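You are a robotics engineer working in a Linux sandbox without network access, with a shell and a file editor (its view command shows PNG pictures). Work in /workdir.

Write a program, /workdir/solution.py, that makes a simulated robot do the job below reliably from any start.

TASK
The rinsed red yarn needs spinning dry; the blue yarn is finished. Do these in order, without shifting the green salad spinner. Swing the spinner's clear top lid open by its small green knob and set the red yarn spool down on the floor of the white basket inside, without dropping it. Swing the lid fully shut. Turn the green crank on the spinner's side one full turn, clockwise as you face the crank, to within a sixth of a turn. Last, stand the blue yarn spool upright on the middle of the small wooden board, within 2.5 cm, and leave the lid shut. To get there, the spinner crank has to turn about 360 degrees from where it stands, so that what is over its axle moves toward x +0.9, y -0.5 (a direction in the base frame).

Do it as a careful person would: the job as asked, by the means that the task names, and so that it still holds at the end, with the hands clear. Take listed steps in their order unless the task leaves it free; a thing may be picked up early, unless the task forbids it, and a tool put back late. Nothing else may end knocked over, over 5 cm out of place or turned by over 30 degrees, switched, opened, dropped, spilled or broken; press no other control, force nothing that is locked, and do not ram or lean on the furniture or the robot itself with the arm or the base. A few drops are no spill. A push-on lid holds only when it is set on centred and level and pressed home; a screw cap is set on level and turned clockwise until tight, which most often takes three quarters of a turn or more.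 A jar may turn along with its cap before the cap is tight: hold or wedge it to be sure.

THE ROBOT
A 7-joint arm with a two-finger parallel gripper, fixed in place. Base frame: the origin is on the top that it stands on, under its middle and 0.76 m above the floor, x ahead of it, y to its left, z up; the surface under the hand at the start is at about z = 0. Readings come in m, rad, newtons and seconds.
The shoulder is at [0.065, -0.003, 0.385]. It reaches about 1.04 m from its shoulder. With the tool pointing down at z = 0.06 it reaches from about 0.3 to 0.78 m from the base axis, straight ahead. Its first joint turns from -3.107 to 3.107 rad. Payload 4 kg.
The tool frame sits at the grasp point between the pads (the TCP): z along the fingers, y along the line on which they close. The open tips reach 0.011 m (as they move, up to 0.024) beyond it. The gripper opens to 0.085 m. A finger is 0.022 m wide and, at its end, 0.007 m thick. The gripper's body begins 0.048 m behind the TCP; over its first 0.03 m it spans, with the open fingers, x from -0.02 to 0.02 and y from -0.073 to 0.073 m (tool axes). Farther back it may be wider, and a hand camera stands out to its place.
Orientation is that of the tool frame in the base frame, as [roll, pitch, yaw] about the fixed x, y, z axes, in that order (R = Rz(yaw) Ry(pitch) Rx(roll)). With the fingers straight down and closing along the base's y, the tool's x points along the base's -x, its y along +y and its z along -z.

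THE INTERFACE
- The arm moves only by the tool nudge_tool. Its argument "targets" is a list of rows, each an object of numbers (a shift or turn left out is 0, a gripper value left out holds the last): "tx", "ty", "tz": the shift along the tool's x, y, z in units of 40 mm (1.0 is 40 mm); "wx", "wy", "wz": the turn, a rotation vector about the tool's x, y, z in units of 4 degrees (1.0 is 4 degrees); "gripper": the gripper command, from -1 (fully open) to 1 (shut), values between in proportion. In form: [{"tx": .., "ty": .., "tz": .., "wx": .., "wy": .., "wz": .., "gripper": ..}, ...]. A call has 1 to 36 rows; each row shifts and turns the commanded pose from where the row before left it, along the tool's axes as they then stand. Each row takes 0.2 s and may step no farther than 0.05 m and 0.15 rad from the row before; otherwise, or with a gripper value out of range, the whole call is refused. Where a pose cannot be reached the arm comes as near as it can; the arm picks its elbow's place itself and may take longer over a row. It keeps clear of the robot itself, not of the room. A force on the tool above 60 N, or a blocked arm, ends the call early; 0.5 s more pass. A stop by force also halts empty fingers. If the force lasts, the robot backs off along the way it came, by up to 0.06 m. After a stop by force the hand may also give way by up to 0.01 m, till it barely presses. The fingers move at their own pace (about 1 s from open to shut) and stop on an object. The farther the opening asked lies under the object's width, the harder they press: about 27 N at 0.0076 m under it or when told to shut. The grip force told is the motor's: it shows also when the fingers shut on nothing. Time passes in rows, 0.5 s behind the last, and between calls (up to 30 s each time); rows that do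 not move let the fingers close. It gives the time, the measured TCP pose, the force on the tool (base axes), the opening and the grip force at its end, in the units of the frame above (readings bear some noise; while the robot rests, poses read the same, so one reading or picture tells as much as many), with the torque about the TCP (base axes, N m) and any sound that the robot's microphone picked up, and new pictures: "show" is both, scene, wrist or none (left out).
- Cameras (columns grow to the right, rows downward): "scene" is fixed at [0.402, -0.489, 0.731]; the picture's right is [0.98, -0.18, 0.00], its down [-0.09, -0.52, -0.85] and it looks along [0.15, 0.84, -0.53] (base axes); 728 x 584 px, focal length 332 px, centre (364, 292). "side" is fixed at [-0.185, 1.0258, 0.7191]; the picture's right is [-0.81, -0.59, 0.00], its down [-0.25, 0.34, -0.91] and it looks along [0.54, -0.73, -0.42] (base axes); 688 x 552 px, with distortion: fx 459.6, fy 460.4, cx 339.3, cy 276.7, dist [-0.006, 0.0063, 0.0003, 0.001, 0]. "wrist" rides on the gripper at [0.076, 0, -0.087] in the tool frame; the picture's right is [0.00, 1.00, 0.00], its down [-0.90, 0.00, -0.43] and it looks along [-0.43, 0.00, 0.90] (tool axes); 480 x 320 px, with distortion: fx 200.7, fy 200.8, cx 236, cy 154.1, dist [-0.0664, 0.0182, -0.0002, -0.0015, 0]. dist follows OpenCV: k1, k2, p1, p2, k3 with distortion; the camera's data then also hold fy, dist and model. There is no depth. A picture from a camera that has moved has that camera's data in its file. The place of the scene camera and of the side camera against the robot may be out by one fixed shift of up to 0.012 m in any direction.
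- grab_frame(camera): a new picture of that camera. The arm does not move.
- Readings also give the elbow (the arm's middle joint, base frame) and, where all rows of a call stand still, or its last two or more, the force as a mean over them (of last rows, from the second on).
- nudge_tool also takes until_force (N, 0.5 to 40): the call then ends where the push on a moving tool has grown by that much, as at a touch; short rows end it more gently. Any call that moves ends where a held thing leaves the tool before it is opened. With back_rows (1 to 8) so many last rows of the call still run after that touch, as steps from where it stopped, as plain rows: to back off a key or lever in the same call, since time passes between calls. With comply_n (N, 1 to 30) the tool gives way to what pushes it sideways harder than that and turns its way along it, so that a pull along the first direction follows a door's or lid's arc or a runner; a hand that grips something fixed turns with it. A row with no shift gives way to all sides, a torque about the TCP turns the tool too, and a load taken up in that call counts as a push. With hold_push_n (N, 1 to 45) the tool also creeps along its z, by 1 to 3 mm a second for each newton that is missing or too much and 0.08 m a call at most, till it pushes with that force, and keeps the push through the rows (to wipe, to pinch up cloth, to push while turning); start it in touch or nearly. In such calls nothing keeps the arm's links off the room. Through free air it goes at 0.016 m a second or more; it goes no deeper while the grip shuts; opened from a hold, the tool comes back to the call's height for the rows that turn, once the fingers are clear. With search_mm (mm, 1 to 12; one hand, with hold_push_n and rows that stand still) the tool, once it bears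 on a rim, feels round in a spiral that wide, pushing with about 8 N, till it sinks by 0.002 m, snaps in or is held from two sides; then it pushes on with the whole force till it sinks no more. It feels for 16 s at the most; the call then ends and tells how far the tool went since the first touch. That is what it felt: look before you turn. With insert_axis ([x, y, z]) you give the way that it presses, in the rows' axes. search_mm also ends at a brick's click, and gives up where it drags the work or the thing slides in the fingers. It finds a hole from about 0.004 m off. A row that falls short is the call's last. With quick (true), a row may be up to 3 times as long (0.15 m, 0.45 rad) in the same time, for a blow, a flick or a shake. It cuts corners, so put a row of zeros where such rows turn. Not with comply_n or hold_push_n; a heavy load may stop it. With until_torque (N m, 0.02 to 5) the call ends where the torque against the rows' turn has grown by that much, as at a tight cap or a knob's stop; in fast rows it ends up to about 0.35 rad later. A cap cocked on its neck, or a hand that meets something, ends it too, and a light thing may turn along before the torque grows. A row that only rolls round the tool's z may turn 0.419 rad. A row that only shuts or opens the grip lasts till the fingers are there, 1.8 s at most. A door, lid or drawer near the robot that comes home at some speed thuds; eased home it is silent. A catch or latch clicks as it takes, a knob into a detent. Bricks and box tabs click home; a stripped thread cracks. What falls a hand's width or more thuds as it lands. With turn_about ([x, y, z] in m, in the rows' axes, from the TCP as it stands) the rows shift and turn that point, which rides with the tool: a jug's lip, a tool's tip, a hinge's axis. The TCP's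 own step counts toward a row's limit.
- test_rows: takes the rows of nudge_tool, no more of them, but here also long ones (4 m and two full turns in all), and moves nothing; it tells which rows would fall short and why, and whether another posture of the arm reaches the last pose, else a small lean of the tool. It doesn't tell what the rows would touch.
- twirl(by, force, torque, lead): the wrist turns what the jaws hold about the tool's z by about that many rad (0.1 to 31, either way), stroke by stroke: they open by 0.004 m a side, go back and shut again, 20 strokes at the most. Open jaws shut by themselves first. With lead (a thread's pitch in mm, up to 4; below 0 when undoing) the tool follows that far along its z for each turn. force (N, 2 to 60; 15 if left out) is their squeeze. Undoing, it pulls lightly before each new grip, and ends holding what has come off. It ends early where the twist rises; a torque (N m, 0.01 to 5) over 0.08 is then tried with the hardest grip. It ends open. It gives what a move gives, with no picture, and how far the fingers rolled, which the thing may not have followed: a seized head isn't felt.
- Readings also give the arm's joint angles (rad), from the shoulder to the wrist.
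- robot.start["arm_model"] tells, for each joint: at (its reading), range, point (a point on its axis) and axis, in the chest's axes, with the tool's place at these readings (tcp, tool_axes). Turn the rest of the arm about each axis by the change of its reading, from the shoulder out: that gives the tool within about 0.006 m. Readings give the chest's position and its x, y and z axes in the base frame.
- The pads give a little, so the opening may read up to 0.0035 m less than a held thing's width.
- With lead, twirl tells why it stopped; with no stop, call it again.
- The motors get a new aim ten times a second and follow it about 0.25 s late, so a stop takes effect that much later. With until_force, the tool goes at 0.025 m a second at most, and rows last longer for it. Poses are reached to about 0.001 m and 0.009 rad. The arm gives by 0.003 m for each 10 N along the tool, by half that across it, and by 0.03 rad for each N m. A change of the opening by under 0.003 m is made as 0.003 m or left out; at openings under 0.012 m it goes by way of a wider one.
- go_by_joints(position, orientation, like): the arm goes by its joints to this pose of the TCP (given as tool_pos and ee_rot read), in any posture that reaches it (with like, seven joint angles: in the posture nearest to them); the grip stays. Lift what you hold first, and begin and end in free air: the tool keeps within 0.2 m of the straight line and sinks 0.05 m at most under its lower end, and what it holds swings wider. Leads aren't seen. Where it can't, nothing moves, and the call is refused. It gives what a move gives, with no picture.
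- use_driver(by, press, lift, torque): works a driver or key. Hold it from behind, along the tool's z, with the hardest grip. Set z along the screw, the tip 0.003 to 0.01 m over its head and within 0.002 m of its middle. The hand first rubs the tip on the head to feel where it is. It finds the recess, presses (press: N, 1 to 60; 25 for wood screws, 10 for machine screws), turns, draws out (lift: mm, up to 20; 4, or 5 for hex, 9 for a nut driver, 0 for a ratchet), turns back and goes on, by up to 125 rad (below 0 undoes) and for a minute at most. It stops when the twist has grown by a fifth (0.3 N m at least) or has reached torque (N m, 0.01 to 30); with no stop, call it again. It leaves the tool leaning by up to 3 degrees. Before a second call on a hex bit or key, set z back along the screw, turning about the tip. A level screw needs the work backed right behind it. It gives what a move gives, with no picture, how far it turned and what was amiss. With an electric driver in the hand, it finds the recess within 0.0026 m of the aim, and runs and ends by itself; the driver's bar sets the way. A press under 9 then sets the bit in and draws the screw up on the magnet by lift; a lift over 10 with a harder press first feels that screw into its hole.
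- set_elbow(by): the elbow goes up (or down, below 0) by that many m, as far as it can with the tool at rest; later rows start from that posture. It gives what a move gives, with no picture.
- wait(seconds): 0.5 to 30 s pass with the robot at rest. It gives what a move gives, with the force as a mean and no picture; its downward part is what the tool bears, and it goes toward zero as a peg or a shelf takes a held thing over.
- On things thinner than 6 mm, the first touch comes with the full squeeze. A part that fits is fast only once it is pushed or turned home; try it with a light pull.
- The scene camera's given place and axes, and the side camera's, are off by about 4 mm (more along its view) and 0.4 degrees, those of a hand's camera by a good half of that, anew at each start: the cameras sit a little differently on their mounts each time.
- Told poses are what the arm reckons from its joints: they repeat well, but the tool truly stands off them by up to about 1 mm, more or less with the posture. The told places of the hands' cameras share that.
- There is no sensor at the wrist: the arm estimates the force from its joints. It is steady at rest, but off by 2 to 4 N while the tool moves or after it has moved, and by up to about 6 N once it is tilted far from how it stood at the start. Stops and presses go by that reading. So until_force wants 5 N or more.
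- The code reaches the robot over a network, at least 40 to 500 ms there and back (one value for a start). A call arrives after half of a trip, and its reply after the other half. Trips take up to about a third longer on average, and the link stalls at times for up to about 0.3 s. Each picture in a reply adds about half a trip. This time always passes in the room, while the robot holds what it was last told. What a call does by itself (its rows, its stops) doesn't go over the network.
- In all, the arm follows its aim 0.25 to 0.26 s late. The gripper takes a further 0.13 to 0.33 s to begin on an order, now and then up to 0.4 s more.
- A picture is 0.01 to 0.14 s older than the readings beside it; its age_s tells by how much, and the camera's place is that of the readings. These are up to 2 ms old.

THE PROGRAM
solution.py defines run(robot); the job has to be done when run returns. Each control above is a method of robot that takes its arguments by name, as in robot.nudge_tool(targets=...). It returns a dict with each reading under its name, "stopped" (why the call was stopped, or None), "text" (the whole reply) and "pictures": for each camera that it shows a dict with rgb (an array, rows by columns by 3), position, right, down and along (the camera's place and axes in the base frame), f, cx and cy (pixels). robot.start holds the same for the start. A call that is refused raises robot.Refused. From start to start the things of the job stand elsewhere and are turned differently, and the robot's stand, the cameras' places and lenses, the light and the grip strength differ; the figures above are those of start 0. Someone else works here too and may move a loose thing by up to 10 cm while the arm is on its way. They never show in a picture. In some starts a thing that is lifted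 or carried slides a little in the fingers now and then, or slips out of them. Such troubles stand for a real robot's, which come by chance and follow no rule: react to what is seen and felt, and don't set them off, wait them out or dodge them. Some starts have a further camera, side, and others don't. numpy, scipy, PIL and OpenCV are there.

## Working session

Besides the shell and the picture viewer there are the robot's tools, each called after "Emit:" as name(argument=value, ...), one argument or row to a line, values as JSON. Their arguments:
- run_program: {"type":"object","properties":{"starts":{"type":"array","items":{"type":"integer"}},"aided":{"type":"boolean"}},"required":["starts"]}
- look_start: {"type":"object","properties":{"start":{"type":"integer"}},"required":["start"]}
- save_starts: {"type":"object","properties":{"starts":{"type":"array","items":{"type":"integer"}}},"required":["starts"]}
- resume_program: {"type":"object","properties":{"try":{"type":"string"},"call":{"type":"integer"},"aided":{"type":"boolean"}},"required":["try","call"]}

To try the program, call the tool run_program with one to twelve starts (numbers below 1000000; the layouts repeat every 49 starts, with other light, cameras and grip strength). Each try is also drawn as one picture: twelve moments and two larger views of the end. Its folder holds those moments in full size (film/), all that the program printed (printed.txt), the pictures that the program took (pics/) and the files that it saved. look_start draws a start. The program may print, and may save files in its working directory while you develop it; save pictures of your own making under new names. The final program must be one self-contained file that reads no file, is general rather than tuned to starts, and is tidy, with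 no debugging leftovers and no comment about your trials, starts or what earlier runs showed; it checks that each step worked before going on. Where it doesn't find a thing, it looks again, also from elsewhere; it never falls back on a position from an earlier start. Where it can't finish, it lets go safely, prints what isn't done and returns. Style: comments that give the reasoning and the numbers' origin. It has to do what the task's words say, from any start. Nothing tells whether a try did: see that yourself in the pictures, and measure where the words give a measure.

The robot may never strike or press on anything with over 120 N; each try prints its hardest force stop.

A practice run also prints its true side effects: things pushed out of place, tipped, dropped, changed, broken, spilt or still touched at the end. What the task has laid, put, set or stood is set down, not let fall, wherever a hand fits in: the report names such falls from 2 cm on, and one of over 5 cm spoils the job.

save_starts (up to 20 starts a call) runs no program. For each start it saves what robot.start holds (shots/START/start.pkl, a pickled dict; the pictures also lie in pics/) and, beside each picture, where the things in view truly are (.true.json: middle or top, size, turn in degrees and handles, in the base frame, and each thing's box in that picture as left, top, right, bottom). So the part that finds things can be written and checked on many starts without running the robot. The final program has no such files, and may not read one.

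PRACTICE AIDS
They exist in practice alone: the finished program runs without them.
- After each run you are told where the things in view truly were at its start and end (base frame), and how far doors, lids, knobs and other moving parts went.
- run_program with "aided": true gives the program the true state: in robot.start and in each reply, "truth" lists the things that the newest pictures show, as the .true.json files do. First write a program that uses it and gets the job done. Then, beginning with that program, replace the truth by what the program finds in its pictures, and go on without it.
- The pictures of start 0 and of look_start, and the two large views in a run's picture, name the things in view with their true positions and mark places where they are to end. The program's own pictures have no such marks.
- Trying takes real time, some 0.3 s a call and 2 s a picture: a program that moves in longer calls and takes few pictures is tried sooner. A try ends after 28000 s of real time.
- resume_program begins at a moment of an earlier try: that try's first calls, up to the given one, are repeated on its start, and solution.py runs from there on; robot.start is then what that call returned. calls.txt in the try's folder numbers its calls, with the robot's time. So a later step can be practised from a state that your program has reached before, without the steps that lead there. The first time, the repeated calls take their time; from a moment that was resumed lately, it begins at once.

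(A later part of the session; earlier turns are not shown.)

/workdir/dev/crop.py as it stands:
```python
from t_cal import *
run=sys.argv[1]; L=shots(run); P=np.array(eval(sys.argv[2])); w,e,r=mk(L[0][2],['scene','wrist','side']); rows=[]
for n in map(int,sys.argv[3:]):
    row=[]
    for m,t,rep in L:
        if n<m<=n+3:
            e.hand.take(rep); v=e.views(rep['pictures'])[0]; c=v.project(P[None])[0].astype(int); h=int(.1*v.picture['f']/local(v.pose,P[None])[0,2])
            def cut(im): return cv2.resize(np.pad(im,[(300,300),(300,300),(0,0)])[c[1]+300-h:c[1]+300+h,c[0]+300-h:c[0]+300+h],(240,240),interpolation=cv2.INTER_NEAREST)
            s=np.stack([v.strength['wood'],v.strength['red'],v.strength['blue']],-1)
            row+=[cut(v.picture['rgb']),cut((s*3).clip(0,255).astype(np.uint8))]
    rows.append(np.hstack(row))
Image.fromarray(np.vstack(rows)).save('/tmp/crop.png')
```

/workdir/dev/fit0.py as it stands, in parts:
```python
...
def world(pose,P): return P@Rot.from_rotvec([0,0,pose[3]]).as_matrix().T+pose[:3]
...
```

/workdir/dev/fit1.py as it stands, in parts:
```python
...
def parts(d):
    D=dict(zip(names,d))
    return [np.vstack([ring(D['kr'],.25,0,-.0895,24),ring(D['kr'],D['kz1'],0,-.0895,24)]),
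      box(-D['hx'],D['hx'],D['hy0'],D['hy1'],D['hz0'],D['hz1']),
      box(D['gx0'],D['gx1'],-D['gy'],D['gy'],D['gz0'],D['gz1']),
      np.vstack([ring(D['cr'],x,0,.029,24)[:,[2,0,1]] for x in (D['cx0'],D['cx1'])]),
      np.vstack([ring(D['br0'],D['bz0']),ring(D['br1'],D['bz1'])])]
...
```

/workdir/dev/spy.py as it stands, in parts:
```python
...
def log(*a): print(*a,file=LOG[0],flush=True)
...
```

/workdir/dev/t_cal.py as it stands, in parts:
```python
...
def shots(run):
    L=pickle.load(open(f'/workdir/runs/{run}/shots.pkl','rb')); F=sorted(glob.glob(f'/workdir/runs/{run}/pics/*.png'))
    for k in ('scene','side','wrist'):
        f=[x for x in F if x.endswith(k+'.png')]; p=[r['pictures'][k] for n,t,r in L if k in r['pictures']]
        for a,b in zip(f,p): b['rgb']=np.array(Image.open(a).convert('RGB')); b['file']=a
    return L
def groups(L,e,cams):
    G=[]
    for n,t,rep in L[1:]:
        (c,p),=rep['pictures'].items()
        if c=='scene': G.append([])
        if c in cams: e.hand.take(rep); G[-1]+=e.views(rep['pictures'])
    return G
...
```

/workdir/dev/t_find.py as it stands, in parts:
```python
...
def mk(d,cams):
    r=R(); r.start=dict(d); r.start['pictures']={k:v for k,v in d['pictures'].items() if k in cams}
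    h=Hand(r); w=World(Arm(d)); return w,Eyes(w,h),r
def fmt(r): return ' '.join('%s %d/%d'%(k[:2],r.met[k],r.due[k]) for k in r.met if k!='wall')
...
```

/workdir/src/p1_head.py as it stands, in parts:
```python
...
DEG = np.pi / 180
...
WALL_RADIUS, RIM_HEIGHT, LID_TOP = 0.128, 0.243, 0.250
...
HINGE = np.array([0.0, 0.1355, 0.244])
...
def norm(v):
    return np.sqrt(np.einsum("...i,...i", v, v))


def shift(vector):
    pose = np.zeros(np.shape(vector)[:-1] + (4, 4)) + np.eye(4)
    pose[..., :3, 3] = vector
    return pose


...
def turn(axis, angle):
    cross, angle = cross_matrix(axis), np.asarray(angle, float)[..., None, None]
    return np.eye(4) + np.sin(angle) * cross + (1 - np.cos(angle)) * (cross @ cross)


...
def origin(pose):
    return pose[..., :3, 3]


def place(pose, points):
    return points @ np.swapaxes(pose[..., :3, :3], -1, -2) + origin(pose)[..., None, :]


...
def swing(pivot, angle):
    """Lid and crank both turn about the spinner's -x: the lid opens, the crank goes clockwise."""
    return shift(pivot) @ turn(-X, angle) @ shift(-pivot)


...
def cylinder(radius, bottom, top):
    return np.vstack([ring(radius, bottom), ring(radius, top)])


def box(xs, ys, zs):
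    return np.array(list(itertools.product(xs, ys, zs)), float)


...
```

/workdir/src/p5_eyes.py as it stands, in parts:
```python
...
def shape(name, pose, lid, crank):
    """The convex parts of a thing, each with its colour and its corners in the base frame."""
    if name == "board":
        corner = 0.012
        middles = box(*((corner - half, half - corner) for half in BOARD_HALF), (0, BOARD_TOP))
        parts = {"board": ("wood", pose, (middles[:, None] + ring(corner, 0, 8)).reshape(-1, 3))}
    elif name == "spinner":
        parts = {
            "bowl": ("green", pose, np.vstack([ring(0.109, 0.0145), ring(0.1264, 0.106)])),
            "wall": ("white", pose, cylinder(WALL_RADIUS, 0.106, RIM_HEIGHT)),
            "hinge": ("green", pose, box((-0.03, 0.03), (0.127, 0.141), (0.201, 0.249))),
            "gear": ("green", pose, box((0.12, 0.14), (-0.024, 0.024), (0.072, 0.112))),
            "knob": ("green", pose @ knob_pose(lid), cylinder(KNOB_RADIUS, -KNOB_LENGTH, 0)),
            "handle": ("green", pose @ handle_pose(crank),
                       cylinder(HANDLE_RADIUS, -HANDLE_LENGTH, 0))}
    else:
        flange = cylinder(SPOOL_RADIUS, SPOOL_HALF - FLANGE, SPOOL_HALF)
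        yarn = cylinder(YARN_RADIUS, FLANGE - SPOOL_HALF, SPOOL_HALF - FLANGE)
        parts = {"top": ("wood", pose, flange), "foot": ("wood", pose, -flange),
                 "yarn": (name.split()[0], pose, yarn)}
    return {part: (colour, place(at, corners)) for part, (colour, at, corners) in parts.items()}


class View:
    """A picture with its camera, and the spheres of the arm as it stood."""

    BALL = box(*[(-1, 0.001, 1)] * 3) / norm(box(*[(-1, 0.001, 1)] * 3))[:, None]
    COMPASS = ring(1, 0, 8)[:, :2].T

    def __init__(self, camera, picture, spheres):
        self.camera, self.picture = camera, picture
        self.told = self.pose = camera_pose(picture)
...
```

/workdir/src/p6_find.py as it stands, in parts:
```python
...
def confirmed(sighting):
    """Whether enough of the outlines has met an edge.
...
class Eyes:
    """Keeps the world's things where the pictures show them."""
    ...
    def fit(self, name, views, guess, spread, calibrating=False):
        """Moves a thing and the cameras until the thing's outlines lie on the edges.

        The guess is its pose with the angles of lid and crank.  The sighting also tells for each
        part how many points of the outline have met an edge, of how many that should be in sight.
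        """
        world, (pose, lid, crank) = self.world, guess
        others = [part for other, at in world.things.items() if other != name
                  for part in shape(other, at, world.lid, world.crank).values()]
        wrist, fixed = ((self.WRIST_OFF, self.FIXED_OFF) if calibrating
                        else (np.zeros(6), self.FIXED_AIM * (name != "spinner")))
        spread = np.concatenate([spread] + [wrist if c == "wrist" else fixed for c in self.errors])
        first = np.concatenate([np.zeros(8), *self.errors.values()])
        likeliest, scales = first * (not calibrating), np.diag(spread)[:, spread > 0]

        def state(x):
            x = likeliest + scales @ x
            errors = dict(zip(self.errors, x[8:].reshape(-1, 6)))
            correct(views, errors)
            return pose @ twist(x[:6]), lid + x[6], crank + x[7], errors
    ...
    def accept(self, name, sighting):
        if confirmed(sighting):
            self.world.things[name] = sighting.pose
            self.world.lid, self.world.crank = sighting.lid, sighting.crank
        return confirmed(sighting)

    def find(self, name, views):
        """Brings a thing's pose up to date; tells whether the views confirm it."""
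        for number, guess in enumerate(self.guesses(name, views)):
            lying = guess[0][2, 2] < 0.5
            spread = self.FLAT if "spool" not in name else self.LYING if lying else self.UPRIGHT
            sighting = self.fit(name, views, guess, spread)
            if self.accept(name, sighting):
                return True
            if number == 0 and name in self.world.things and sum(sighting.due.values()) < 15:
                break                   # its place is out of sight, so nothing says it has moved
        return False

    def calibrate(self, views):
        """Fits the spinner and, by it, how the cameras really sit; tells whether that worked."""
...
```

```bash
cd /workdir && cut -c1-230 runs/018_start735024/log.txt | head -150
```

```text
0  start 0 t 0.0 [0.2889, 0.2412, 0.5811] F [0.0, 0.0, 0.0] op 0.0852 0.1 q [0.853, 0.07, 0.051, 1.223, -0.003, 1.848, 2.339] elb 0.000  
   fit spinner OK 3 [0.5702 0.2908 0.0033] yaw -175.4 tilt 0 d 13.7 lid 0.0 crank -0.2 bo 79/79 hi 82/87 ge 42/52 kn 40/40 ha 64/64 {'scene': array([ 5.2,  8.4,  2.7, -0.1,  0. , -0.5]), 'wrist': array([ 0.3, -0.1, -1.2, -0.1,  0.
   fit board OK 3 [0.9241 0.0055 0.0033] yaw -152.5 tilt 0 d 5.3  bo 178/178 
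   fit red spool OK 3 [0.8096 0.1288 0.0483] yaw 102.5 tilt 0 d 10.5  to 50/59 fo 8/14 ya 49/50 
   fit blue spool OK 3 [ 0.7015 -0.0384  0.0483] yaw -87.0 tilt 0 d 11.1  to 58/61 fo 20/22 ya 66/67 
4 survey/viewpoints/travel go_by 0 t 15.4 [0.3924, 0.2752, 0.4975] F [-0.3, 3.9, -0.7] op 0.0852 0.1 q [0.949, 0.26, 0.033, 1.314, 0.325, 1.576, 2.035] elb 0.005  
5 survey/viewpoints/travel go_by 0 t 17.4 [0.4684, 0.339, 0.4238] F [1.6, 1.8, -0.5] op 0.0852 0.0 q [0.953, 0.447, -0.122, 1.414, 0.696, 1.302, 1.693] elb 0.003  
   fit spinner OK 6 [ 0.5685  0.2921 -0.0014] yaw -175.5 tilt 0 d 5.1 lid 0.0 crank 0.2 bo 147/147 hi 172/191 ge 72/90 kn 94/94 ha 111/111 {'scene': array([ 2.5, 12.6,  4.8, -0.1,  0.1, -0.4]), 'wrist': array([0.8, 0.1, 1.9, 0.2, 
9 survey/viewpoints/travel go_by 0 t 24.0 [0.5665, 0.3058, 0.424] F [0.8, 2.6, -0.8] op 0.0852 0.1 q [0.567, 0.494, -0.098, 1.196, 0.225, 1.201, 2.096] elb 0.004  
10 survey/viewpoints/travel go_by 0 t 26.3 [0.7093, 0.2292, 0.508] F [1.4, 1.7, -2.0] op 0.0852 0.1 q [0.185, 0.539, -0.079, 0.979, -0.234, 1.091, 2.491] elb 0.008  
11 survey/viewpoints/travel go_by 0 t 28.8 [0.6333, 0.1561, 0.3814] F [0.9, 2.0, -2.7] op 0.0852 0.0 q [0.01, 0.668, 0.068, 1.14, -0.632, 1.382, 1.96] elb 0.006  
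12 survey/viewpoints/travel go_by 0 t 31.3 [0.5856, 0.1068, 0.361] F [2.2, 0.5, -1.6] op 0.0852 0.1 q [-0.18, 0.798, 0.187, 1.302, -1.014, 1.66, 1.428] elb 0.008  
   fit spinner OK 9 [ 0.5686  0.2919 -0.0008] yaw -175.3 tilt 0 d 0.6 lid 0.0 crank -0.6 bo 221/227 hi 289/308 ge 107/153 kn 141/141 ha 168/168 {'scene': array([ 4.6, 12.9,  4.2, -0.1, -0.1, -0.6]), 'wrist': array([ 2.8, -0. ,  3.
16 survey/viewpoints/travel go_by 0 t 39.0 [0.6196, 0.0781, 0.3182] F [0.6, 1.3, -2.0] op 0.0852 0.0 q [0.148, 0.784, 0.419, 1.072, -0.6, 1.543, 0.941] elb 0.003  
17 survey/viewpoints/travel go_by 0 t 41.5 [0.7085, 0.0627, 0.4102] F [0.6, 2.2, -2.0] op 0.0852 0.0 q [0.438, 0.757, 0.562, 0.836, -0.131, 1.412, 0.417] elb 0.006  
18 survey/viewpoints/travel go_by 0 t 43.8 [0.7623, 0.1347, 0.6328] F [1.7, 3.3, 0.3] op 0.0852 0.1 q [0.778, 0.737, 0.805, 0.625, 0.284, 1.272, -0.08] elb 0.002  
19 survey/viewpoints/travel go_by 0 t 46.4 [0.4676, 0.4163, 0.3768] F [4.5, 3.0, -1.1] op 0.0852 0.1 q [1.26, 1.004, 0.305, 0.723, 0.578, 1.81, -0.637] elb 0.002  
   fit spinner OK 12 [ 0.5686  0.2918 -0.0006] yaw -175.2 tilt 0 d 0.2 lid 0.0 crank -0.5 bo 295/305 hi 370/408 ge 153/216 kn 199/200 ha 214/214 {'scene': array([ 5.9, 13.1,  3.7, -0. , -0.1, -0.7]), 'wrist': array([ 3.2, -0.1,  3
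23 survey/viewpoints/travel go_by 0 t 56.5 [0.5822, 0.2884, 0.3884] F [-0.7, 2.0, -1.3] op 0.0852 0.1 q [0.726, 0.745, 0.255, 0.85, 0.07, 1.566, 0.332] elb 0.006  
24 survey/viewpoints/travel go_by 0 t 60.3 [0.6811, 0.1458, 0.5212] F [0.2, 2.2, -2.5] op 0.0852 0.1 q [0.197, 0.492, 0.236, 0.974, -0.469, 1.311, 1.307] elb 0.008  
25 survey/viewpoints/travel go_by 0 t 63.2 [0.5831, 0.0832, 0.3887] F [-0.4, 0.7, -0.8] op 0.0852 0.1 q [-0.243, 0.501, 0.038, 1.55, -0.859, 1.246, 1.997] elb 0.002  
26 survey/viewpoints/travel go_by 0 t 66.0 [0.4783, 0.0764, 0.3604] F [0.3, 1.7, 0.0] op 0.0852 0.1 q [-0.74, 0.517, -0.262, 2.112, -1.189, 1.171, 2.658] elb 0.001  
   fit spinner OK 15 [ 0.5685  0.2917 -0.0008] yaw -175.2 tilt 0 d 0.2 lid 0.0 crank -0.4 bo 381/387 hi 448/489 ge 189/268 kn 217/218 ha 270/270 {'scene': array([ 6.1, 13.9,  3. ,  0. , -0.2, -0.7]), 'wrist': array([ 3.3,  0.9,  3
   fit board OK 15 [ 0.9201  0.0073 -0.0008] yaw -152.0 tilt 0 d 4.4  bo 796/804 
   fit red spool OK 15 [0.8061 0.1279 0.0442] yaw 102.5 tilt 0 d 3.6  to 243/285 fo 55/55 ya 262/264 
   fit blue spool OK 15 [ 0.6981 -0.0354  0.0442] yaw -87.0 tilt 0 d 4.5  to 281/307 fo 111/123 ya 306/308 
30 swing_lid/swing nudge 1 t 76.0 [0.4783, 0.0765, 0.3603] F [0.3, 1.8, 0.0] op 0.0503 0.1 q [-0.74, 0.518, -0.262, 2.11, -1.187, 1.171, 2.658] elb 0.000  
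31 swing_lid/swing/approach/travel go_by 0 t 79.7 [0.5752, 0.1148, 0.4303] F [-2.3, 1.6, -0.5] op 0.0503 0.1 q [-0.466, 0.513, -0.232, 1.628, -1.004, 1.243, 2.072] elb 0.005  
32 swing_lid/swing/approach/travel go_by 0 t 83.2 [0.6235, 0.1349, 0.369] F [0.3, 1.6, -2.0] op 0.0503 0.1 q [0.066, 0.595, 0.065, 1.227, -0.445, 1.265, 1.19] elb 0.002  
33 swing_lid/swing/approach/travel go_by 0 t 86.7 [0.7198, 0.1979, 0.4688] F [1.3, 2.3, -0.6] op 0.0503 0.1 q [0.592, 0.675, 0.36, 0.834, 0.105, 1.264, 0.318] elb 0.001  
34 swing_lid/swing/approach/travel go_by 0 t 88.6 [0.5602, 0.3801, 0.3207] F [0.6, 1.2, 1.1] op 0.0503 0.1 q [0.623, 0.831, -0.056, 0.864, 0.037, 1.428, 0.41] elb 0.002  
   fit spinner OK 3 [ 0.5685  0.2915 -0.0008] yaw -175.2 tilt 0 d 0.2 lid -0.0 crank 0.1 bo 70/71 hi 65/70 ge 30/38 kn 68/68 ha 47/47 
   fit board OK 3 [ 0.9202  0.0068 -0.0008] yaw -152.2 tilt 0 d 0.5  bo 195/196 
   fit red spool OK 3 [0.8075 0.1278 0.0442] yaw 102.5 tilt 0 d 1.5  to 48/56 fo 8/8 ya 55/55 
   fit blue spool OK 3 [ 0.7004 -0.0319  0.0442] yaw -87.0 tilt 0 d 4.2  to 51/55 fo 22/24 ya 58/58 
38 swing_lid/swing nudge 5 t 93.3 [0.5603, 0.3804, 0.2806] F [-1.2, 2.4, -0.5] op 0.0503 0.2 q [0.616, 0.859, -0.061, 0.939, 0.033, 1.332, 0.412] elb 0.002  
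39 swing_lid/swing nudge 1 t 95.5 [0.5615, 0.3799, 0.2812] F [0.9, 2.4, -0.7] op 0.0257 34.7 q [0.616, 0.857, -0.059, 0.941, 0.035, 1.328, 0.412] elb 0.000  
40 swing_lid/swing nudge 33 t 102.9 [0.5836, 0.1127, 0.4682] F [-0.9, 2.4, 0.6] op 0.0257 33.8 q [-0.668, 1.012, -0.667, 1.3, -0.96, 1.576, 1.513] elb 0.002  
41 swing_lid/swing nudge 1 t 104.5 [0.5836, 0.1125, 0.4678] F [-1.3, 1.3, 0.6] op 0.05 0.0 q [-0.67, 1.012, -0.665, 1.3, -0.958, 1.576, 1.513] elb 0.000  
42 swing_lid/swing nudge 3 t 105.8 [0.587, 0.0727, 0.4662] F [0.1, 2.2, 0.4] op 0.05 0.0 q [-0.707, 1.044, -0.651, 1.22, -0.929, 1.656, 1.478] elb 0.002  
   fit spinner OK 3 [ 0.5679  0.2917 -0.0008] yaw -175.4 tilt 0 d 0.7 lid 91.6 crank -0.4 bo 68/68 hi 39/41 ge 17/35 kn 41/41 ha 39/49 
   fit board OK 3 [ 0.9201  0.0096 -0.0008] yaw -151.9 tilt 0 d 2.9  bo 135/135 
   fit red spool OK 3 [0.8078 0.1317 0.0442] yaw 102.5 tilt 0 d 3.9  to 39/46 fo 6/6 ya 49/49 
   fit blue spool OK 3 [ 0.7015 -0.0303  0.0442] yaw -87.0 tilt 0 d 1.9  to 51/56 fo 19/23 ya 58/58 
46 load_red/inspect/close_by/viewpoints/travel go_by 0 t 110.0 [0.6799, 0.0005, 0.2477] F [-0.7, 2.2, 0.3] op 0.05 0.1 q [-0.518, 1.058, -0.225, 1.122, -0.789, 1.312, 1.66] elb 0.004  
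47 load_red/inspect/close_by/viewpoints/travel go_by 0 t 111.4 [0.7613, 0.0055, 0.2051] F [-1.8, 1.3, -0.9] op 0.05 0.0 q [-0.321, 1.096, -0.127, 0.913, -0.62, 1.15, 1.838] elb 0.003  
   fit spinner OK 3 [ 0.568   0.2912 -0.0008] yaw -175.4 tilt 0 d 0.6 lid 91.6 crank -0.4 bo 97/98 hi 59/65 ge 31/38 kn 0/0 ha 47/47 
   fit board OK 3 [ 0.9185  0.0065 -0.0008] yaw -152.1 tilt 0 d 3.5  bo 199/202 
   fit red spool OK 3 [0.805  0.1282 0.0442] yaw 102.5 tilt 0 d 4.4  to 73/89 fo 11/14 ya 66/71 
   fit blue spool OK 3 [ 0.6954 -0.0365  0.0442] yaw -87.0 tilt 0 d 8.7  to 77/80 fo 29/32 ya 58/72 
51 load_red/pick nudge 1 t 115.4 [0.761, 0.0056, 0.2055] F [-1.9, 1.8, -0.9] op 0.0848 0.0 q [-0.321, 1.093, -0.126, 0.92, -0.623, 1.145, 1.84] elb 0.000  
52 load_red/pick/approach/travel go_by 0 t 118.6 [0.7662, 0.0538, 0.1785] F [-1.5, -0.2, -0.3] op 0.0848 0.1 q [-0.22, 1.129, -0.265, 0.846, -0.267, 1.098, 1.421] elb 0.003  
53 load_red/pick/approach/travel go_by 0 t 120.7 [0.7876, 0.0984, 0.1679] F [0.0, 1.7, -1.5] op 0.0848 0.1 q [-0.105, 1.159, -0.367, 0.773, 0.049, 1.056, 1.021] elb 0.001  
   fit spinner OK 3 [ 0.5682  0.2913 -0.0008] yaw -175.3 tilt 0 d 0.2 lid 91.3 crank -0.1 bo 93/94 hi 59/65 ge 32/39 kn 9/9 ha 47/47 
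   fit board OK 3 [ 0.919   0.0058 -0.0008] yaw -152.1 tilt 0 d 0.9  bo 203/208 
   fit red spool OK 3 [0.805  0.1284 0.0442] yaw 102.5 tilt 0 d 0.2  to 107/114 fo 9/9 ya 49/49 
   fit blue spool OK 3 [ 0.6956 -0.0369  0.0442] yaw -87.0 tilt 0 d 0.5  to 52/64 fo 39/42 ya 71/98 
57 load_red/pick nudge 12 t 127.7 [0.8048, 0.1271, 0.0738] F [0.8, 1.4, 0.4] op 0.0848 0.1 q [-0.044, 1.34, -0.349, 0.661, 0.052, 0.977, 1.023] elb 0.001  
58 load_red/pick nudge 1 t 129.8 [0.8047, 0.127, 0.0738] F [1.3, 1.3, -0.3] op 0.0588 34.4 q [-0.044, 1.34, -0.349, 0.661, 0.052, 0.977, 1.023] elb 0.000  
59 load_red/pick nudge 7 t 132.0 [0.8043, 0.1274, 0.1548] F [-0.1, 0.8, -2.1] op 0.0588 34.4 q [-0.047, 1.23, -0.358, 0.648, 0.044, 1.096, 1.005] elb 0.002  
60 load_red/put/approach/travel go_by 0 t 134.7 [0.9147, -0.0211, 0.4267] F [2.1, 0.7, -2.7] op 0.0588 34.8 q [-0.147, 1.009, -0.333, 0.415, 0.148, 1.056, 0.892] elb 0.004  
REFUSED go_by_joints it found no way there; nothing moved
61 load_red/put/approach/travel nudge 18 t 139.4 [0.8074, 0.295, 0.507] F [0.3, 2.2, -1.5] op 0.0588 34.7 q [0.208, 0.845, -0.239, 0.492, -0.093, 1.157, -0.574] elb 0.003  
REFUSED go_by_joints it found no way there; nothing moved
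62 load_red/put/approach/travel nudge 18 t 144.0 [0.5848, 0.5256, 0.5892] F [0.6, 1.2, -1.1] op 0.0588 34.5 q [0.592, 0.7, -0.133, 0.51, -0.288, 1.309, -2.053] elb 0.003  
63 load_red/put/approach/travel go_by 0 t 146.7 [0.5724, 0.2813, 0.3428] F [0.5, 1.4, 0.5] op 0.0588 34.4 q [0.654, 0.784, -0.044, 0.946, 0.361, 1.525, -1.915] elb 0.005  
   fit red spool NO 3 [0.5714 0.2823 0.3126] yaw 111.8 tilt 0 d 2.5  to 45/71 fo 23/41 ya 15/54 
   fit spinner OK 3 [ 0.5681  0.2921 -0.0008] yaw -175.3 tilt 0 d 0.8 lid 91.8 crank -0.6 bo 70/70 hi 117/123 ge 31/38 kn 27/27 ha 47/47 
   fit board OK 3 [ 0.9211  0.006  -0.0008] yaw -152.0 tilt 0 d 2.2  bo 148/156 
   fit blue spool OK 3 [ 0.699  -0.0292  0.0442] yaw -87.0 tilt 0 d 8.4  to 58/58 fo 24/33 ya 58/68 
67 load_red/put nudge 14 t 155.0 [0.572, 0.2831, 0.217] F [1.3, 2.5, -2.1] op 0.0588 34.3 q [0.653, 0.887, -0.044, 1.155, 0.384, 1.229, -2.026] elb 0.001  
68 load_red/put nudge 18 t 158.9 [0.5722, 0.2819, 0.193] F [1.4, 1.0, -0.4] op 0.0588 33.5 q [0.654, 0.915, -0.035, 1.182, 0.386, 1.175, -2.04] elb 0.000 stopped in row 16: the force on the tool changed by as much as was asked; th
69 load_red/put/release nudge 1 t 160.7 [0.5722, 0.2819, 0.1929] F [1.6, 1.0, -0.6] op 0.0852 0.2 q [0.654, 0.915, -0.035, 1.18, 0.384, 1.176, -2.04] elb 0.000  
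70 load_red/put nudge 7 t 162.8 [0.5596, 0.3133, 0.2874] F [0.7, 2.4, -0.6] op 0.0852 0.1 q [0.709, 0.841, -0.033, 1.007, 0.349, 1.421, -1.998] elb 0.002  
   fit spinner OK 3 [ 0.568   0.2917 -0.0008] yaw -175.4 tilt 0 d 0.4 lid 92.0 crank -0.4 bo 70/70 hi 89/98 ge 31/38 kn 34/34 ha 47/47 
   fit board OK 3 [ 0.9203  0.0096 -0.0008] yaw -151.9 tilt 0 d 3.7  bo 142/142 
   fit red spool NO 3 [0.5713 0.2824 0.1632] yaw 111.9 tilt 0 d 1.8  to 76/105 fo 0/11 ya 3/41 
   fit red spool NO 3 [0.5484 0.2718 0.1632] yaw 18.7 tilt 0 d 2.8  to 10/110 fo 0/13 ya 0/50 
   fit red spool NO 3 [0.9242 0.2259 0.0292] yaw 135.8 tilt 90 d 7.0  to 2/50 fo 2/37 ya 0/101 
   fit blue spool OK 3 [ 0.7024 -0.0266  0.0442] yaw -87.0 tilt 0 d 4.3  to 58/58 fo 22/24 ya 58/58 
74 load_red/check/inspect/close_by/viewpoints/travel go_by 0 t 174.3 [0.5217, 0.3496, 0.3562] F [2.7, 4.1, -2.3] op 0.0852 0.1 q [0.88, 0.752, 0.061, 0.983, 0.356, 1.513, -0.654] elb 0.004  
   fit spinner OK 3 [ 0.5681  0.2918 -0.0008] yaw -175.2 tilt 0 d 0.2 lid 91.8 crank -0.1 bo 70/70 hi 89/114 ge 31/39 kn 34/34 ha 47/47 
   fit board OK 3 [ 0.9213  0.0077 -0.0008] yaw -151.9 tilt 0 d 2.1  bo 169/170 
   fit red spool NO 3 [0.5716 0.2821 0.1632] yaw 111.9 tilt 0 d 1.4  to 55/84 fo 0/22 ya 22/60 
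   fit red spool NO 3 [0.5716 0.2821 0.1632] yaw -180.0 tilt 0 d 7.5  to 55/84 fo 0/20 ya 22/61 
   fit red spool NO 3 [ 0.6974 -0.0351  0.0442] yaw 60.6 tilt 0 d 8.6  to 53/53 fo 23/24 ya 0/59 
   fit blue spool OK 3 [ 0.6981 -0.0361  0.0442] yaw -87.0 tilt 0 d 10.4  to 82/82 fo 22/24 ya 65/66 
78 load_red/check/inspect/close_by/viewpoints/travel go_by 0 t 184.4 [0.5044, 0.319, 0.368] F [1.3, 2.5, -1.4] op 0.0852 0.0 q [0.901, 0.517, 0.049, 1.395, 0.469, 1.176, -1.607] elb 0.003  
79 load_red/check/inspect/close_by/viewpoints/travel go_by 0 t 188.1 [0.4566, 0.2927, 0.365] F [1.2, 1.9, -0.1] op 0.0852 0.1 q [0.916, 0.284, 0.019, 1.805, 0.593, 0.841, -2.573] elb 0.003  
   fit spinner OK 3 [ 0.5676  0.2917 -0.0008] yaw -175.0 tilt 0 d 0.5 lid 91.8 crank -0.2 bo 70/70 hi 84/98 ge 50/68 kn 34/34 ha 77/79 
   fit board OK 3 [ 0.9203  0.0101 -0.0008] yaw -151.9 tilt 0 d 2.5  bo 142/142 
   fit red spool NO 3 [0.5714 0.2814 0.1632] yaw 111.9 tilt 0 d 1.2  to 50/80 fo 6/23 ya 26/65 
   fit red spool NO 3 [0.601  0.3087 0.1482] yaw 111.2 tilt 90 d 7.1  to 3/31 fo 8/26 ya 6/82 
   fit red spool NO 3 [0.4436 0.699  0.0292] yaw -34.6 tilt 90 d 2.9  to 12/48 fo 3/8 ya 0/61 
   fit blue spool OK 3 [ 0.7023 -0.0289  0.0442] yaw -87.0 tilt 0 d 8.3  to 58/58 fo 22/24 ya 58/58 
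83 load_red/check/inspect/lookouts/travel go_by 0 t 196.5 [0.413, 0.3775, 0.4298] F [0.0, 0.3, -2.3] op 0.0852 0.1 q [0.808, 0.208, -0.133, 1.658, 0.267, 0.86, -2.168] elb 0.002  
84 load_red/check/inspect/lookouts/travel go_by 0 t 198.6 [0.352, 0.4592, 0.5346] F [-1.8, 0.5, -0.4] op 0.0852 0.1 q [0.714, 0.131, -0.265, 1.499, -0.077, 0.895, -1.742] elb 0.003  
85 load_red/check/inspect/lookouts/travel go_by 0 t 202.1 [0.4931, 0.2413, 0.6394] F [0.5, 3.4, -2.2] op 0.0852 0.1 q [0.386, 0.065, -0.099, 1.206, -0.04, 1.29, -0.871] elb 0.002  
86 load_red/check/inspect/lookouts/travel go_by 0 t 205.6 [0.4662, 0.0009, 0.736] F [1.0, 2.4, -0.6] op 0.0852 0.1 q [0.113, -0.005, 0.113, 0.906, 0.002, 1.695, 0.0] elb 0.001  
   fit spinner OK 3 [ 0.5681  0.2918 -0.0008] yaw -175.2 tilt 0 d 0.5 lid 91.9 crank -0.5 bo 70/70 hi 67/82 ge 37/48 kn 52/52 ha 60/60 
   fit board OK 3 [ 0.9216  0.0071 -0.0008] yaw -152.0 tilt 0 d 3.2  bo 183/183 
   fit red spool NO 3 [0.5723 0.2807 0.1632] yaw 111.9 tilt 0 d 0.5  to 22/56 fo 0/15 ya 3/51 
   fit red spool NO 3 [0.5991 0.323  0.1482] yaw 18.7 tilt 90 d 2.9  to 0/4 fo 4/54 ya 0/40 
   fit red spool NO 3 [ 0.6994 -0.0355  0.0442] yaw 30.8 tilt 0 d 7.3  to 67/67 fo 23/25 ya 0/62 
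   fit blue spool OK 3 [ 0.6996 -0.0343  0.0442] yaw -87.0 tilt 0 d 6.1  to 72/72 fo 21/21 ya 60/62 
90 load_red/check/inspect/lookouts/travel go_by 0 t 213.6 [0.4339, 0.1593, 0.7359] F [-1.1, 1.9, -0.2] op 0.0852 0.1 q [0.307, 0.003, -0.089, 0.895, -0.005, 1.7, 0.003] elb 0.001  
91 load_red/check/inspect/lookouts/travel go_by 0 t 215.9 [0.3419, 0.2922, 0.7354] F [0.1, 2.1, -0.8] op 0.0852 0.1 q [0.508, 0.01, -0.295, 0.89, 0.003, 1.702, 0.0] elb 0.001  
   fit spinner OK 3 [ 0.5682  0.292  -0.0008] yaw -175.2 tilt 0 d 0.2 lid 91.9 crank -0.2 bo 70/70 hi 71/84 ge 40/50 kn 53/53 ha 60/60 
   fit board OK 3 [ 0.9233  0.0073 -0.0008] yaw -152.0 tilt 0 d 1.7  bo 178/178 
   fit red spool NO 3 [0.5721 0.2829 0.1632] yaw 111.9 tilt 0 d 1.8  to 26/56 fo 0/13 ya 9/49 
   fit red spool NO 3 [0.5812 0.2873 0.1482] yaw -41.2 tilt 90 d 4.2  to 0/12 fo 3/23 ya 5/64 
   fit red spool NO 3 [ 0.6977 -0.0342  0.0442] yaw 168.3 tilt 0 d 9.9  to 58/58 fo 21/23 ya 0/58 
   fit blue spool OK 3 [ 0.7    -0.0347  0.0442] yaw -87.0 tilt 0 d 0.5  to 74/74 fo 22/23 ya 61/68 
95 load_red/check/inspect/lookouts/travel go_by 0 t 223.9 [0.4513, 0.1074, 0.7358] F [0.5, 3.3, -1.9] op 0.0852 0.1 q [0.229, 0.005, -0.033, 0.892, -0.005, 1.707, 0.003] elb 0.001  
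96 load_red/check/inspect/lookouts/travel go_by 0 t 226.3 [0.4516, -0.107, 0.7357] F [1.3, 2.3, -0.2] op 0.0852 0.1 q [-0.045, -0.003, 0.23, 0.902, -0.009, 1.705, 0.01] elb 0.001  
97 load_red/check/inspect/lookouts/travel go_by 0 t 229.2 [0.3437, -0.291, 0.7357] F [3.5, 2.6, -2.4] op 0.0852 0.1 q [-0.305, -0.016, 0.487, 0.915, 0.007, 1.696, -0.002] elb 0.002  
   fit spinner OK 3 [ 0.5682  0.2918 -0.0008] yaw -175.3 tilt 0 d 0.2 lid 91.9 crank -0.3 bo 74/74 hi 64/73 ge 31/39 kn 34/34 ha 50/50 
   fit board OK 3 [ 0.9202  0.0065 -0.0008] yaw -152.0 tilt 0 d 3.3  bo 183/184 
   fit red spool NO 3 [0.5723 0.2827 0.1632] yaw 111.9 tilt 0 d 1.7  to 9/41 fo 0/13 ya 3/42 
   fit red spool NO 3 [0.5478 0.2621 0.1632] yaw -39.5 tilt 0 d 3.2  to 7/45 fo 0/11 ya 0/51 
   fit red spool NO 3 [ 0.8642 -0.0503  0.0562] yaw 37.9 tilt 0 d 7.0  to 15/43 fo 12/12 ya 0/70 
   fit blue spool OK 3 [ 0.6996 -0.0341  0.0442] yaw -87.0 tilt 0 d 0.7  to 74/74 fo 22/23 ya 64/67 
101 load_red/check/inspect/viewpoints/travel go_by 0 t 237.7 [0.4483, -0.1508, 0.5809] F [2.3, 0.6, 0.0] op 0.0852 0.0 q [-0.447, 0.103, 0.257, 1.281, -0.431, 1.613, 0.295] elb 0.002  
102 load_red/check/inspect/viewpoints/travel go_by 0 t 239.9 [0.4782, -0.0048, 0.509] F [-0.8, 1.3, -2.4] op 0.0852 0.1 q [-0.637, 0.215, -0.023, 1.66, -0.871, 1.522, 0.586] elb 0.003  
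   fit spinner OK 3 [ 0.568   0.2916 -0.0008] yaw -175.2 tilt 0 d 0.3 lid 91.4 crank -0.5 bo 93/94 hi 81/98 ge 46/56 kn 48/48 ha 63/63 
   fit board OK 3 [ 0.9201  0.0093 -0.0008] yaw -151.9 tilt 0 d 2.9  bo 142/142 
   fit red spool NO 3 [0.5723 0.2827 0.1632] yaw 111.9 tilt 0 d 1.6  to 8/60 fo 0/13 ya 2/59 
   fit red spool NO 3 [0.5478 0.2613 0.1632] yaw -120.2 tilt 0 d 4.1  to 8/65 fo 0/13 ya 0/66 
   fit red spool NO 3 [ 0.698  -0.0369  0.0442] yaw -104.7 tilt 0 d 7.8  to 94/96 fo 20/28 ya 0/77 
   fit blue spool OK 3 [ 0.6982 -0.0367  0.0442] yaw -87.0 tilt 0 d 3.0  to 94/96 fo 21/30 ya 75/76 
106 load_red/check/inspect/viewpoints/travel go_by 0 t 248.9 [0.3673, 0.1676, 0.4701] F [-1.2, 2.1, -1.8] op 0.0852 0.1 q [-0.267, 0.178, -0.248, 1.695, -0.606, 1.545, 0.396] elb 0.004  
107 load_red/check/inspect/viewpoints/travel go_by 0 t 250.6 [0.2286, 0.2316, 0.441] F [2.0, 1.5, 0.5] op 0.0852 0.0 q [0.01, 0.138, -0.578, 1.738, -0.333, 1.552, 0.202] elb 0.003  
108 load_red/check/inspect/viewpoints/travel go_by 0 t 253.5 [0.2618, 0.2294, 0.4369] F [-1.1, 1.3, -1.7] op 0.0852 0.1 q [0.333, 0.22, -0.62, 1.583, 0.082, 1.618, 0.246] elb 0.001  
109 load_red/check/inspect/viewpoints/travel go_by 0 t 255.6 [0.3064, 0.2866, 0.4707] F [-1.4, 1.4, -1.9] op 0.0852 0.0 q [0.674, 0.309, -0.646, 1.421, 0.494, 1.702, 0.291] elb 0.005  
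110 load_red/check/inspect/viewpoints/travel go_by 0 t 257.7 [0.3091, 0.3916, 0.5405] F [2.4, 0.9, 0.2] op 0.0852 0.1 q [1.03, 0.382, -0.644, 1.264, 0.899, 1.773, 0.356] elb 0.003  
   fit spinner OK 3 [ 0.5678  0.292  -0.0008] yaw -175.2 tilt 0 d 0.4 lid 92.0 crank -0.3 bo 85/88 hi 76/88 ge 42/59 kn 47/49 ha 71/71 
   fit board OK 3 [ 0.9192  0.011  -0.0008] yaw -151.8 tilt 0 d 1.9  bo 154/154 
   fit red spool NO 3 [0.5707 0.2821 0.1632] yaw 111.9 tilt 0 d 2.1  to 30/59 fo 1/16 ya 21/60 
   fit red spool NO 3 [0.5703 0.2821 0.1632] yaw -29.0 tilt 0 d 6.0  to 30/59 fo 1/14 ya 21/60 
   fit red spool NO 3 [0.5705 0.2821 0.1632] yaw -90.9 tilt 0 d 6.1  to 31/59 fo 0/12 ya 20/60 
   fit blue spool OK 3 [ 0.6988 -0.0354  0.0442] yaw -87.0 tilt 0 d 1.5  to 70/71 fo 21/23 ya 64/66 
114 load_red/inspect/close_by/viewpoints/travel go_by 0 t 265.7 [0.4051, 0.3742, 0.4388] F [0.3, 2.1, -2.0] op 0.0852 0.0 q [0.935, 0.496, -0.316, 1.25, 0.642, 1.541, 0.047] elb 0.001  
115 load_red/inspect/close_by/viewpoints/travel go_by 0 t 267.7 [0.5095, 0.3279, 0.3576] F [-0.4, 1.8, -0.9] op 0.0852 0.2 q [0.834, 0.607, 0.002, 1.239, 0.391, 1.309, -0.274] elb 0.001  
   fit spinner OK 3 [ 0.5681  0.2917 -0.0008] yaw -175.3 tilt 0 d 0.4 lid 91.9 crank -0.2 bo 70/70 hi 88/112 ge 32/39 kn 34/34 ha 47/47 
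   fit board OK 3 [ 0.9208  0.0071 -0.0008] yaw -152.0 tilt 0 d 4.1  bo 200/206 
   fit red spool NO 3 [0.5714 0.2819 0.1632] yaw 111.9 tilt 0 d 1.4  to 56/85 fo 2/21 ya 23/62 
   fit red spool NO 3 [0.5714 0.282  0.1632] yaw -78.1 tilt 0 d 9.1  to 56/85 fo 2/21 ya 23/63 
   fit red spool OK 3 [ 0.6976 -0.0367  0.0442] yaw 138.3 tilt 0 d 8.5  to 21/22 fo 0/0 ya 0/3 
   fit blue spool OK 3 [ 0.6981 -0.0372  0.0442] yaw -87.0 tilt 0 d 2.0  to 21/22 fo 0/0 ya 2/3 
119 load_red/pick/approach/travel go_by 0 t 278.0 [0.6539, 0.4207, 0.4811] F [-1.1, -0.1, -1.8] op 0.0852 0.0 q [0.518, 0.613, -0.197, 0.948, 0.143, 0.988, -0.279] elb 0.002  
```

```bash
cd /workdir/dev && cat t_find.py && python crop.py 018_start735024 "[0.5715,0.282,0.163]" 63 70 74 79
```

```text
from lib import *
class R: pass
def mk(d,cams):
    r=R(); r.start=dict(d); r.start['pictures']={k:v for k,v in d['pictures'].items() if k in cams}
    h=Hand(r); w=World(Arm(d)); return w,Eyes(w,h),r
def fmt(r): return ' '.join('%s %d/%d'%(k[:2],r.met[k],r.due[k]) for k in r.met if k!='wall')
last=[None]; _fit=Eyes.fit
def fit(*a,**k): last[0]=_fit(*a,**k); return last[0]
Eyes.fit=fit
if __name__=='__main__':
  cams=sys.argv[1].split(',')
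  for s in map(int,sys.argv[2:]):
    d,true=world_of(s); w,e,r=mk(d,cams); V=e.views(r.start['pictures']); out=[]; t0=time.time()
    for n in ('spinner','board','red spool','blue spool'):
        ok=e.calibrate(V) if n=='spinner' else e.find(n,V)
        b=between(true.things[n],last[0].pose)
        ya=(b[5]/DEG+90)%180-90 if n=='board' else b[5]/DEG if n=='spinner' else np.arccos(min(1,last[0].pose[2,2]))/DEG
        bad=norm(b[:3])>.035 or abs(ya)>8
        out.append('%s%s %2.0fmm %2.0f° %s'%({(1,1):'!!!FALSE ',(1,0):'',(0,1):'(lost) ',(0,0):'(MISSED) '}[int(ok),int(bad)],n[:3],1000*norm(b[:3]),ya,fmt(last[0]) if bad or not ok else ''))
        if 'spinner' not in w.things: break
    print(s,'%.0fs'%(time.time()-t0),' | '.join(out),flush=True)
```

View /tmp/crop.png

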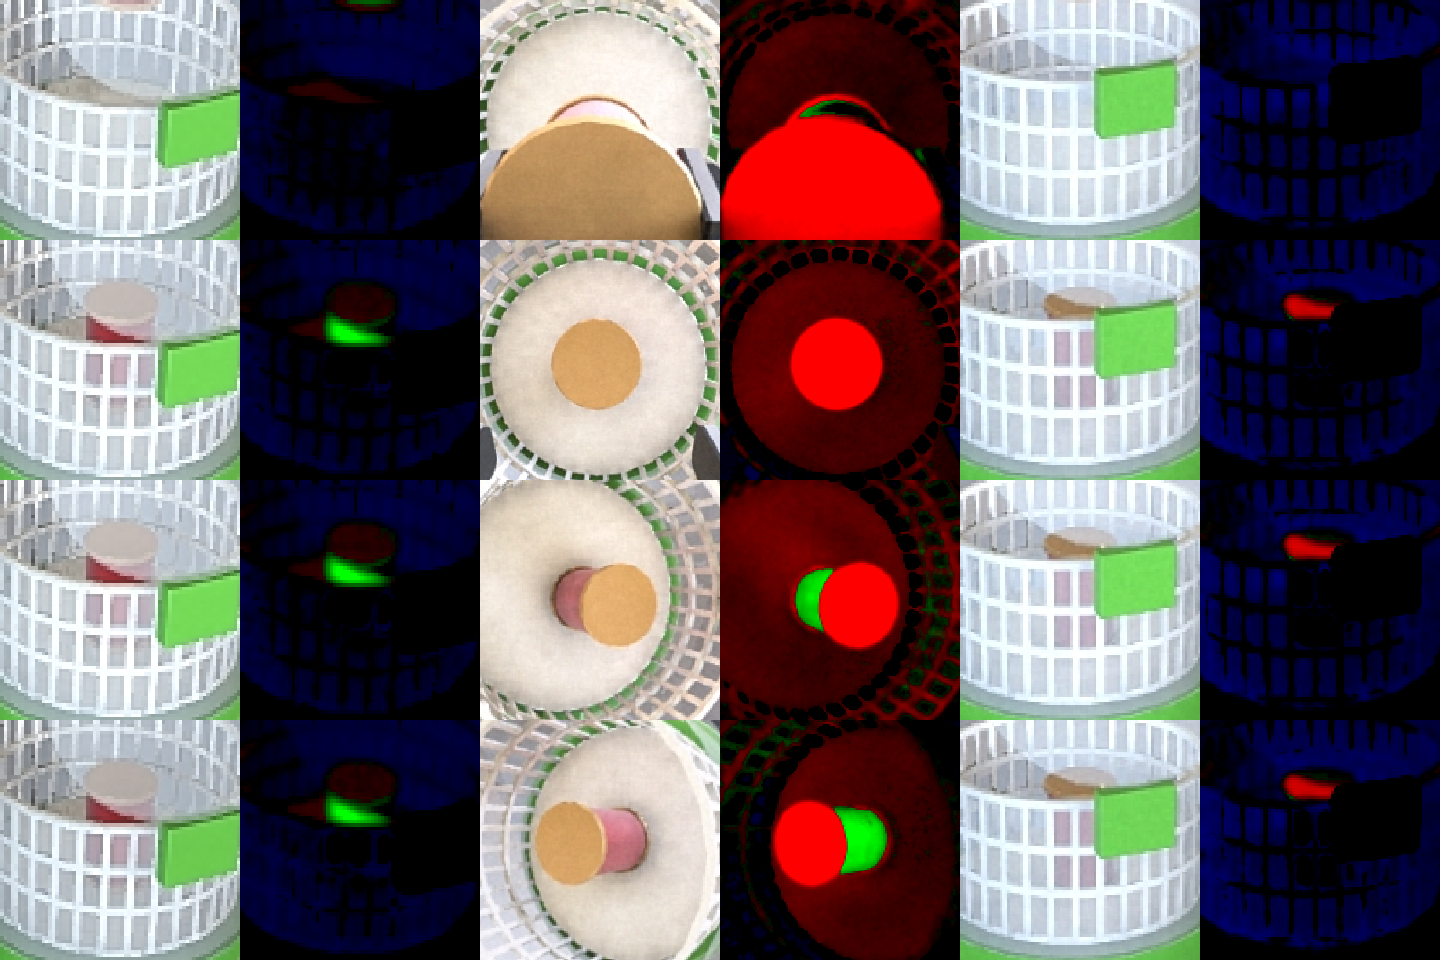

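```bash
cd /workdir && mkdir -p old/v5 && cp src/*.py old/v5/ && python - <<'E'
import re
p='src/p5_eyes.py'; s=open(p).read()
s=s.replace('''    return {part: (colour, place(at, corners)) for part, (colour, at, corners) in parts.items()}
''','''    return {part: (colour, place(at, corners)) for part, (colour, at, corners) in parts.items()}


def veils(spinner, lid):
    """The lid and, in panels, the wall: they wash out the colours of what is seen through them."""
    panel = place(turn(Z, np.arange(4) * 15 * DEG),
                  box([WALL_RADIUS], [0], (0.106, RIM_HEIGHT))).reshape(-1, 3)
    sheets = [place(swing(HINGE, lid), cylinder(WALL_RADIUS, RIM_HEIGHT, LID_TOP)),
              *place(turn(Z, np.arange(8) * 45 * DEG), panel)]
    return [("clear", place(spinner, corners)) for corners in sheets]
''')
open(p,'w').write(s)
p='src/p6_find.py'; s=open(p).read()
s=s.replace('''                  for part in shape(other, at, world.lid, world.crank).values()]
''','''                  for part in shape(other, at, world.lid, world.crank).values()]
        if name != "spinner":
            others += veils(world.spinner, world.lid)
''')
s=s.replace('''            sighting = self.fit(name, views, guess, spread)
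            if self.accept(name, sighting):
                return True
            if number == 0 and name in self.world.things and sum(sighting.due.values()) < 15:
''','''            sighting = self.fit(name, views, guess, spread)
            as_before = number == 0 and name in self.world.things
            # The spools differ only by their yarn, so one at a new place has to show some of it.
            doubtful = "spool" in name and not as_before and sighting.met["yarn"] < 12
            if not doubtful and self.accept(name, sighting):
                return True
            if as_before and sum(sighting.due.values()) < 15:
''')
open(p,'w').write(s)
E
cat > dev/t_replay.py <<'E'
# replays the first fit of every loose thing in each picture group of recorded runs
import sys,re
from t_cal import *
import lib
cams=['scene','wrist']+([] if 'two' in sys.argv[1] else ['side'])
verbose='v' in sys.argv[1]
for run in sys.argv[2:]:
    L=shots(run); w,e,r=mk(L[0][2],cams); G=groups(L,e,cams); heads=[(n,t,rep) for n,t,rep in L[1:] if 'scene' in rep['pictures']]
    blocks=[[]]
    for l in open(f'/workdir/runs/{run}/log.txt'):
        if l.startswith('   fit'): blocks[-1].append(l)
        elif l[0].isdigit(): blocks.append([int(l.split()[0])])
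    blocks=[b for b in blocks if len(b)>1]
    V=[]; stat={}; bad=[]
    for g,(n,t,rep) in zip(G,heads):
        if t=='survey' and len(V)<5*len(cams): V+=g; e.calibrate(V); continue
        b=[x for x in blocks if isinstance(x[0],int) and x[0]<n][-1][1:]
        first={}
        for l in b:
            m=re.match(r'   fit (.*?) (OK|NO) \d+ \[(.*?)\] yaw (\S+) tilt (\S+) d \S+ (?:lid (\S+) crank (\S+))?',l)
            if m[1] not in first or (m[1]=='spinner' and m[2]=='OK'): first[m[1]]=m
        if 'spinner' not in first: continue
        w.things={}
        for k,m in first.items(): w.things[k]=shift(np.array(m[3].split(),float))@turn(Z,float(m[4])*DEG)@turn(Y,float(m[5])*DEG*(float(m[5])>45))
        w.lid,w.crank=float(first['spinner'][6])*DEG,float(first['spinner'][7])*DEG
        if 'red spool' in first and 'blue spool' in first and norm(origin(w.things['red spool'])-origin(w.things['blue spool']))<.03: break
        for k,m in first.items():
            if k=='spinner': continue
            ref=w.things[k]; hand=origin(ref)[2]-w.table>.1 and abs(origin(ref)[2]-w.table-.164)>.001
            kind=k[:3]+('-hand' if hand else '-in' if origin(ref)[2]-w.table>.1 else '')
            sg=e.fit(k,g,(shift([.002,-.002,0])@ref,w.lid,w.crank),Eyes.FLAT if k=='board' else Eyes.IN_HAND if hand else Eyes.UPRIGHT)
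            ok=confirmed(sg); out=sum(sg.due.values())<15
            s=stat.setdefault(kind,[0,0,0,0]); s[0]+=1; s[1]+=m[2]=='OK'; s[2]+=ok; s[3]+=out
            if (not ok and not out) or (verbose and '-' in kind): bad.append(f'     {n} {t} {kind} was {m[2]} now {"OK" if ok else "NO"} d {1000*norm(origin(sg.pose)-origin(ref)):.1f} {fmt(sg)}')
    print(run,'(n, ok before, ok now, out of sight)',{k:list(map(int,v)) for k,v in stat.items()}); print(*bad,sep='\n',flush=True)
E
cd dev && (python t_replay.py v 018_start735024 > /tmp/a.txt 2>&1 & python t_replay.py v 018_start160 > /tmp/b.txt 2>&1; wait; cat /tmp/a.txt /tmp/b.txt)
```

```text
018_start735024 (n, ok before, ok now, out of sight) {'boa': [14, 14, 14, 0], 'red': [4, 4, 4, 0], 'blu': [14, 14, 14, 0], 'red-hand': [1, 0, 1, 0], 'red-in': [9, 0, 7, 2]}
     64 load_red/put/approach/check/see red-hand was NO now OK d 0.0 to 45/52 fo 23/23 ya 5/11
     71 load_red/check/see red-in was NO now OK d 0.0 to 72/72 fo 0/0 ya 1/1
     75 load_red/check/inspect/close_by/see red-in was NO now OK d 0.0 to 51/51 fo 0/8 ya 20/20
     80 load_red/check/inspect/close_by/see red-in was NO now OK d 0.0 to 46/47 fo 5/7 ya 24/24
     87 load_red/check/inspect/see red-in was NO now OK d 0.2 to 15/15 fo 0/0 ya 1/1
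     92 load_red/check/inspect/see red-in was NO now OK d 0.1 to 22/22 fo 0/0 ya 8/8
     98 load_red/check/inspect/see red-in was NO now NO d 1.3 to 3/3 fo 0/0 ya 1/1
     103 load_red/check/inspect/see red-in was NO now NO d 1.4 to 3/3 fo 0/0 ya 1/1
     111 load_red/check/inspect/see red-in was NO now OK d 0.1 to 26/26 fo 1/2 ya 19/19
     116 load_red/inspect/close_by/see red-in was NO now OK d 0.1 to 52/52 fo 2/9 ya 21/21
018_start160 (n, ok before, ok now, out of sight) {'boa': [6, 6, 6, 0], 'red': [4, 4, 4, 0], 'blu': [6, 6, 6, 0], 'red-hand': [1, 1, 1, 0], 'red-in': [1, 0, 1, 0]}
     63 load_red/put/approach/check/see red-hand was OK now OK d 0.0 to 70/75 fo 19/48 ya 63/71
     70 load_red/check/see red-in was NO now OK d 0.0 to 89/114 fo 0/0 ya 5/5
```

```bash
cd /workdir/dev && R=$(ls ../runs | grep -E '^01[678]_' | grep -v -E '735024|start160$'); (for r in $R; do python t_replay.py n $r; done > /tmp/a.txt 2>&1 & for r in $R 018_start735024 018_start160; do python t_replay.py two $r; done > /tmp/b.txt 2>&1; wait; grep -v '^$' /tmp/a.txt; echo; echo TWO; grep -v '^$' /tmp/b.txt)
```

```text
Still running in the background as job /tmp/bash_jobs.1000/e4a1ab487c9a (pid 6712).
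```

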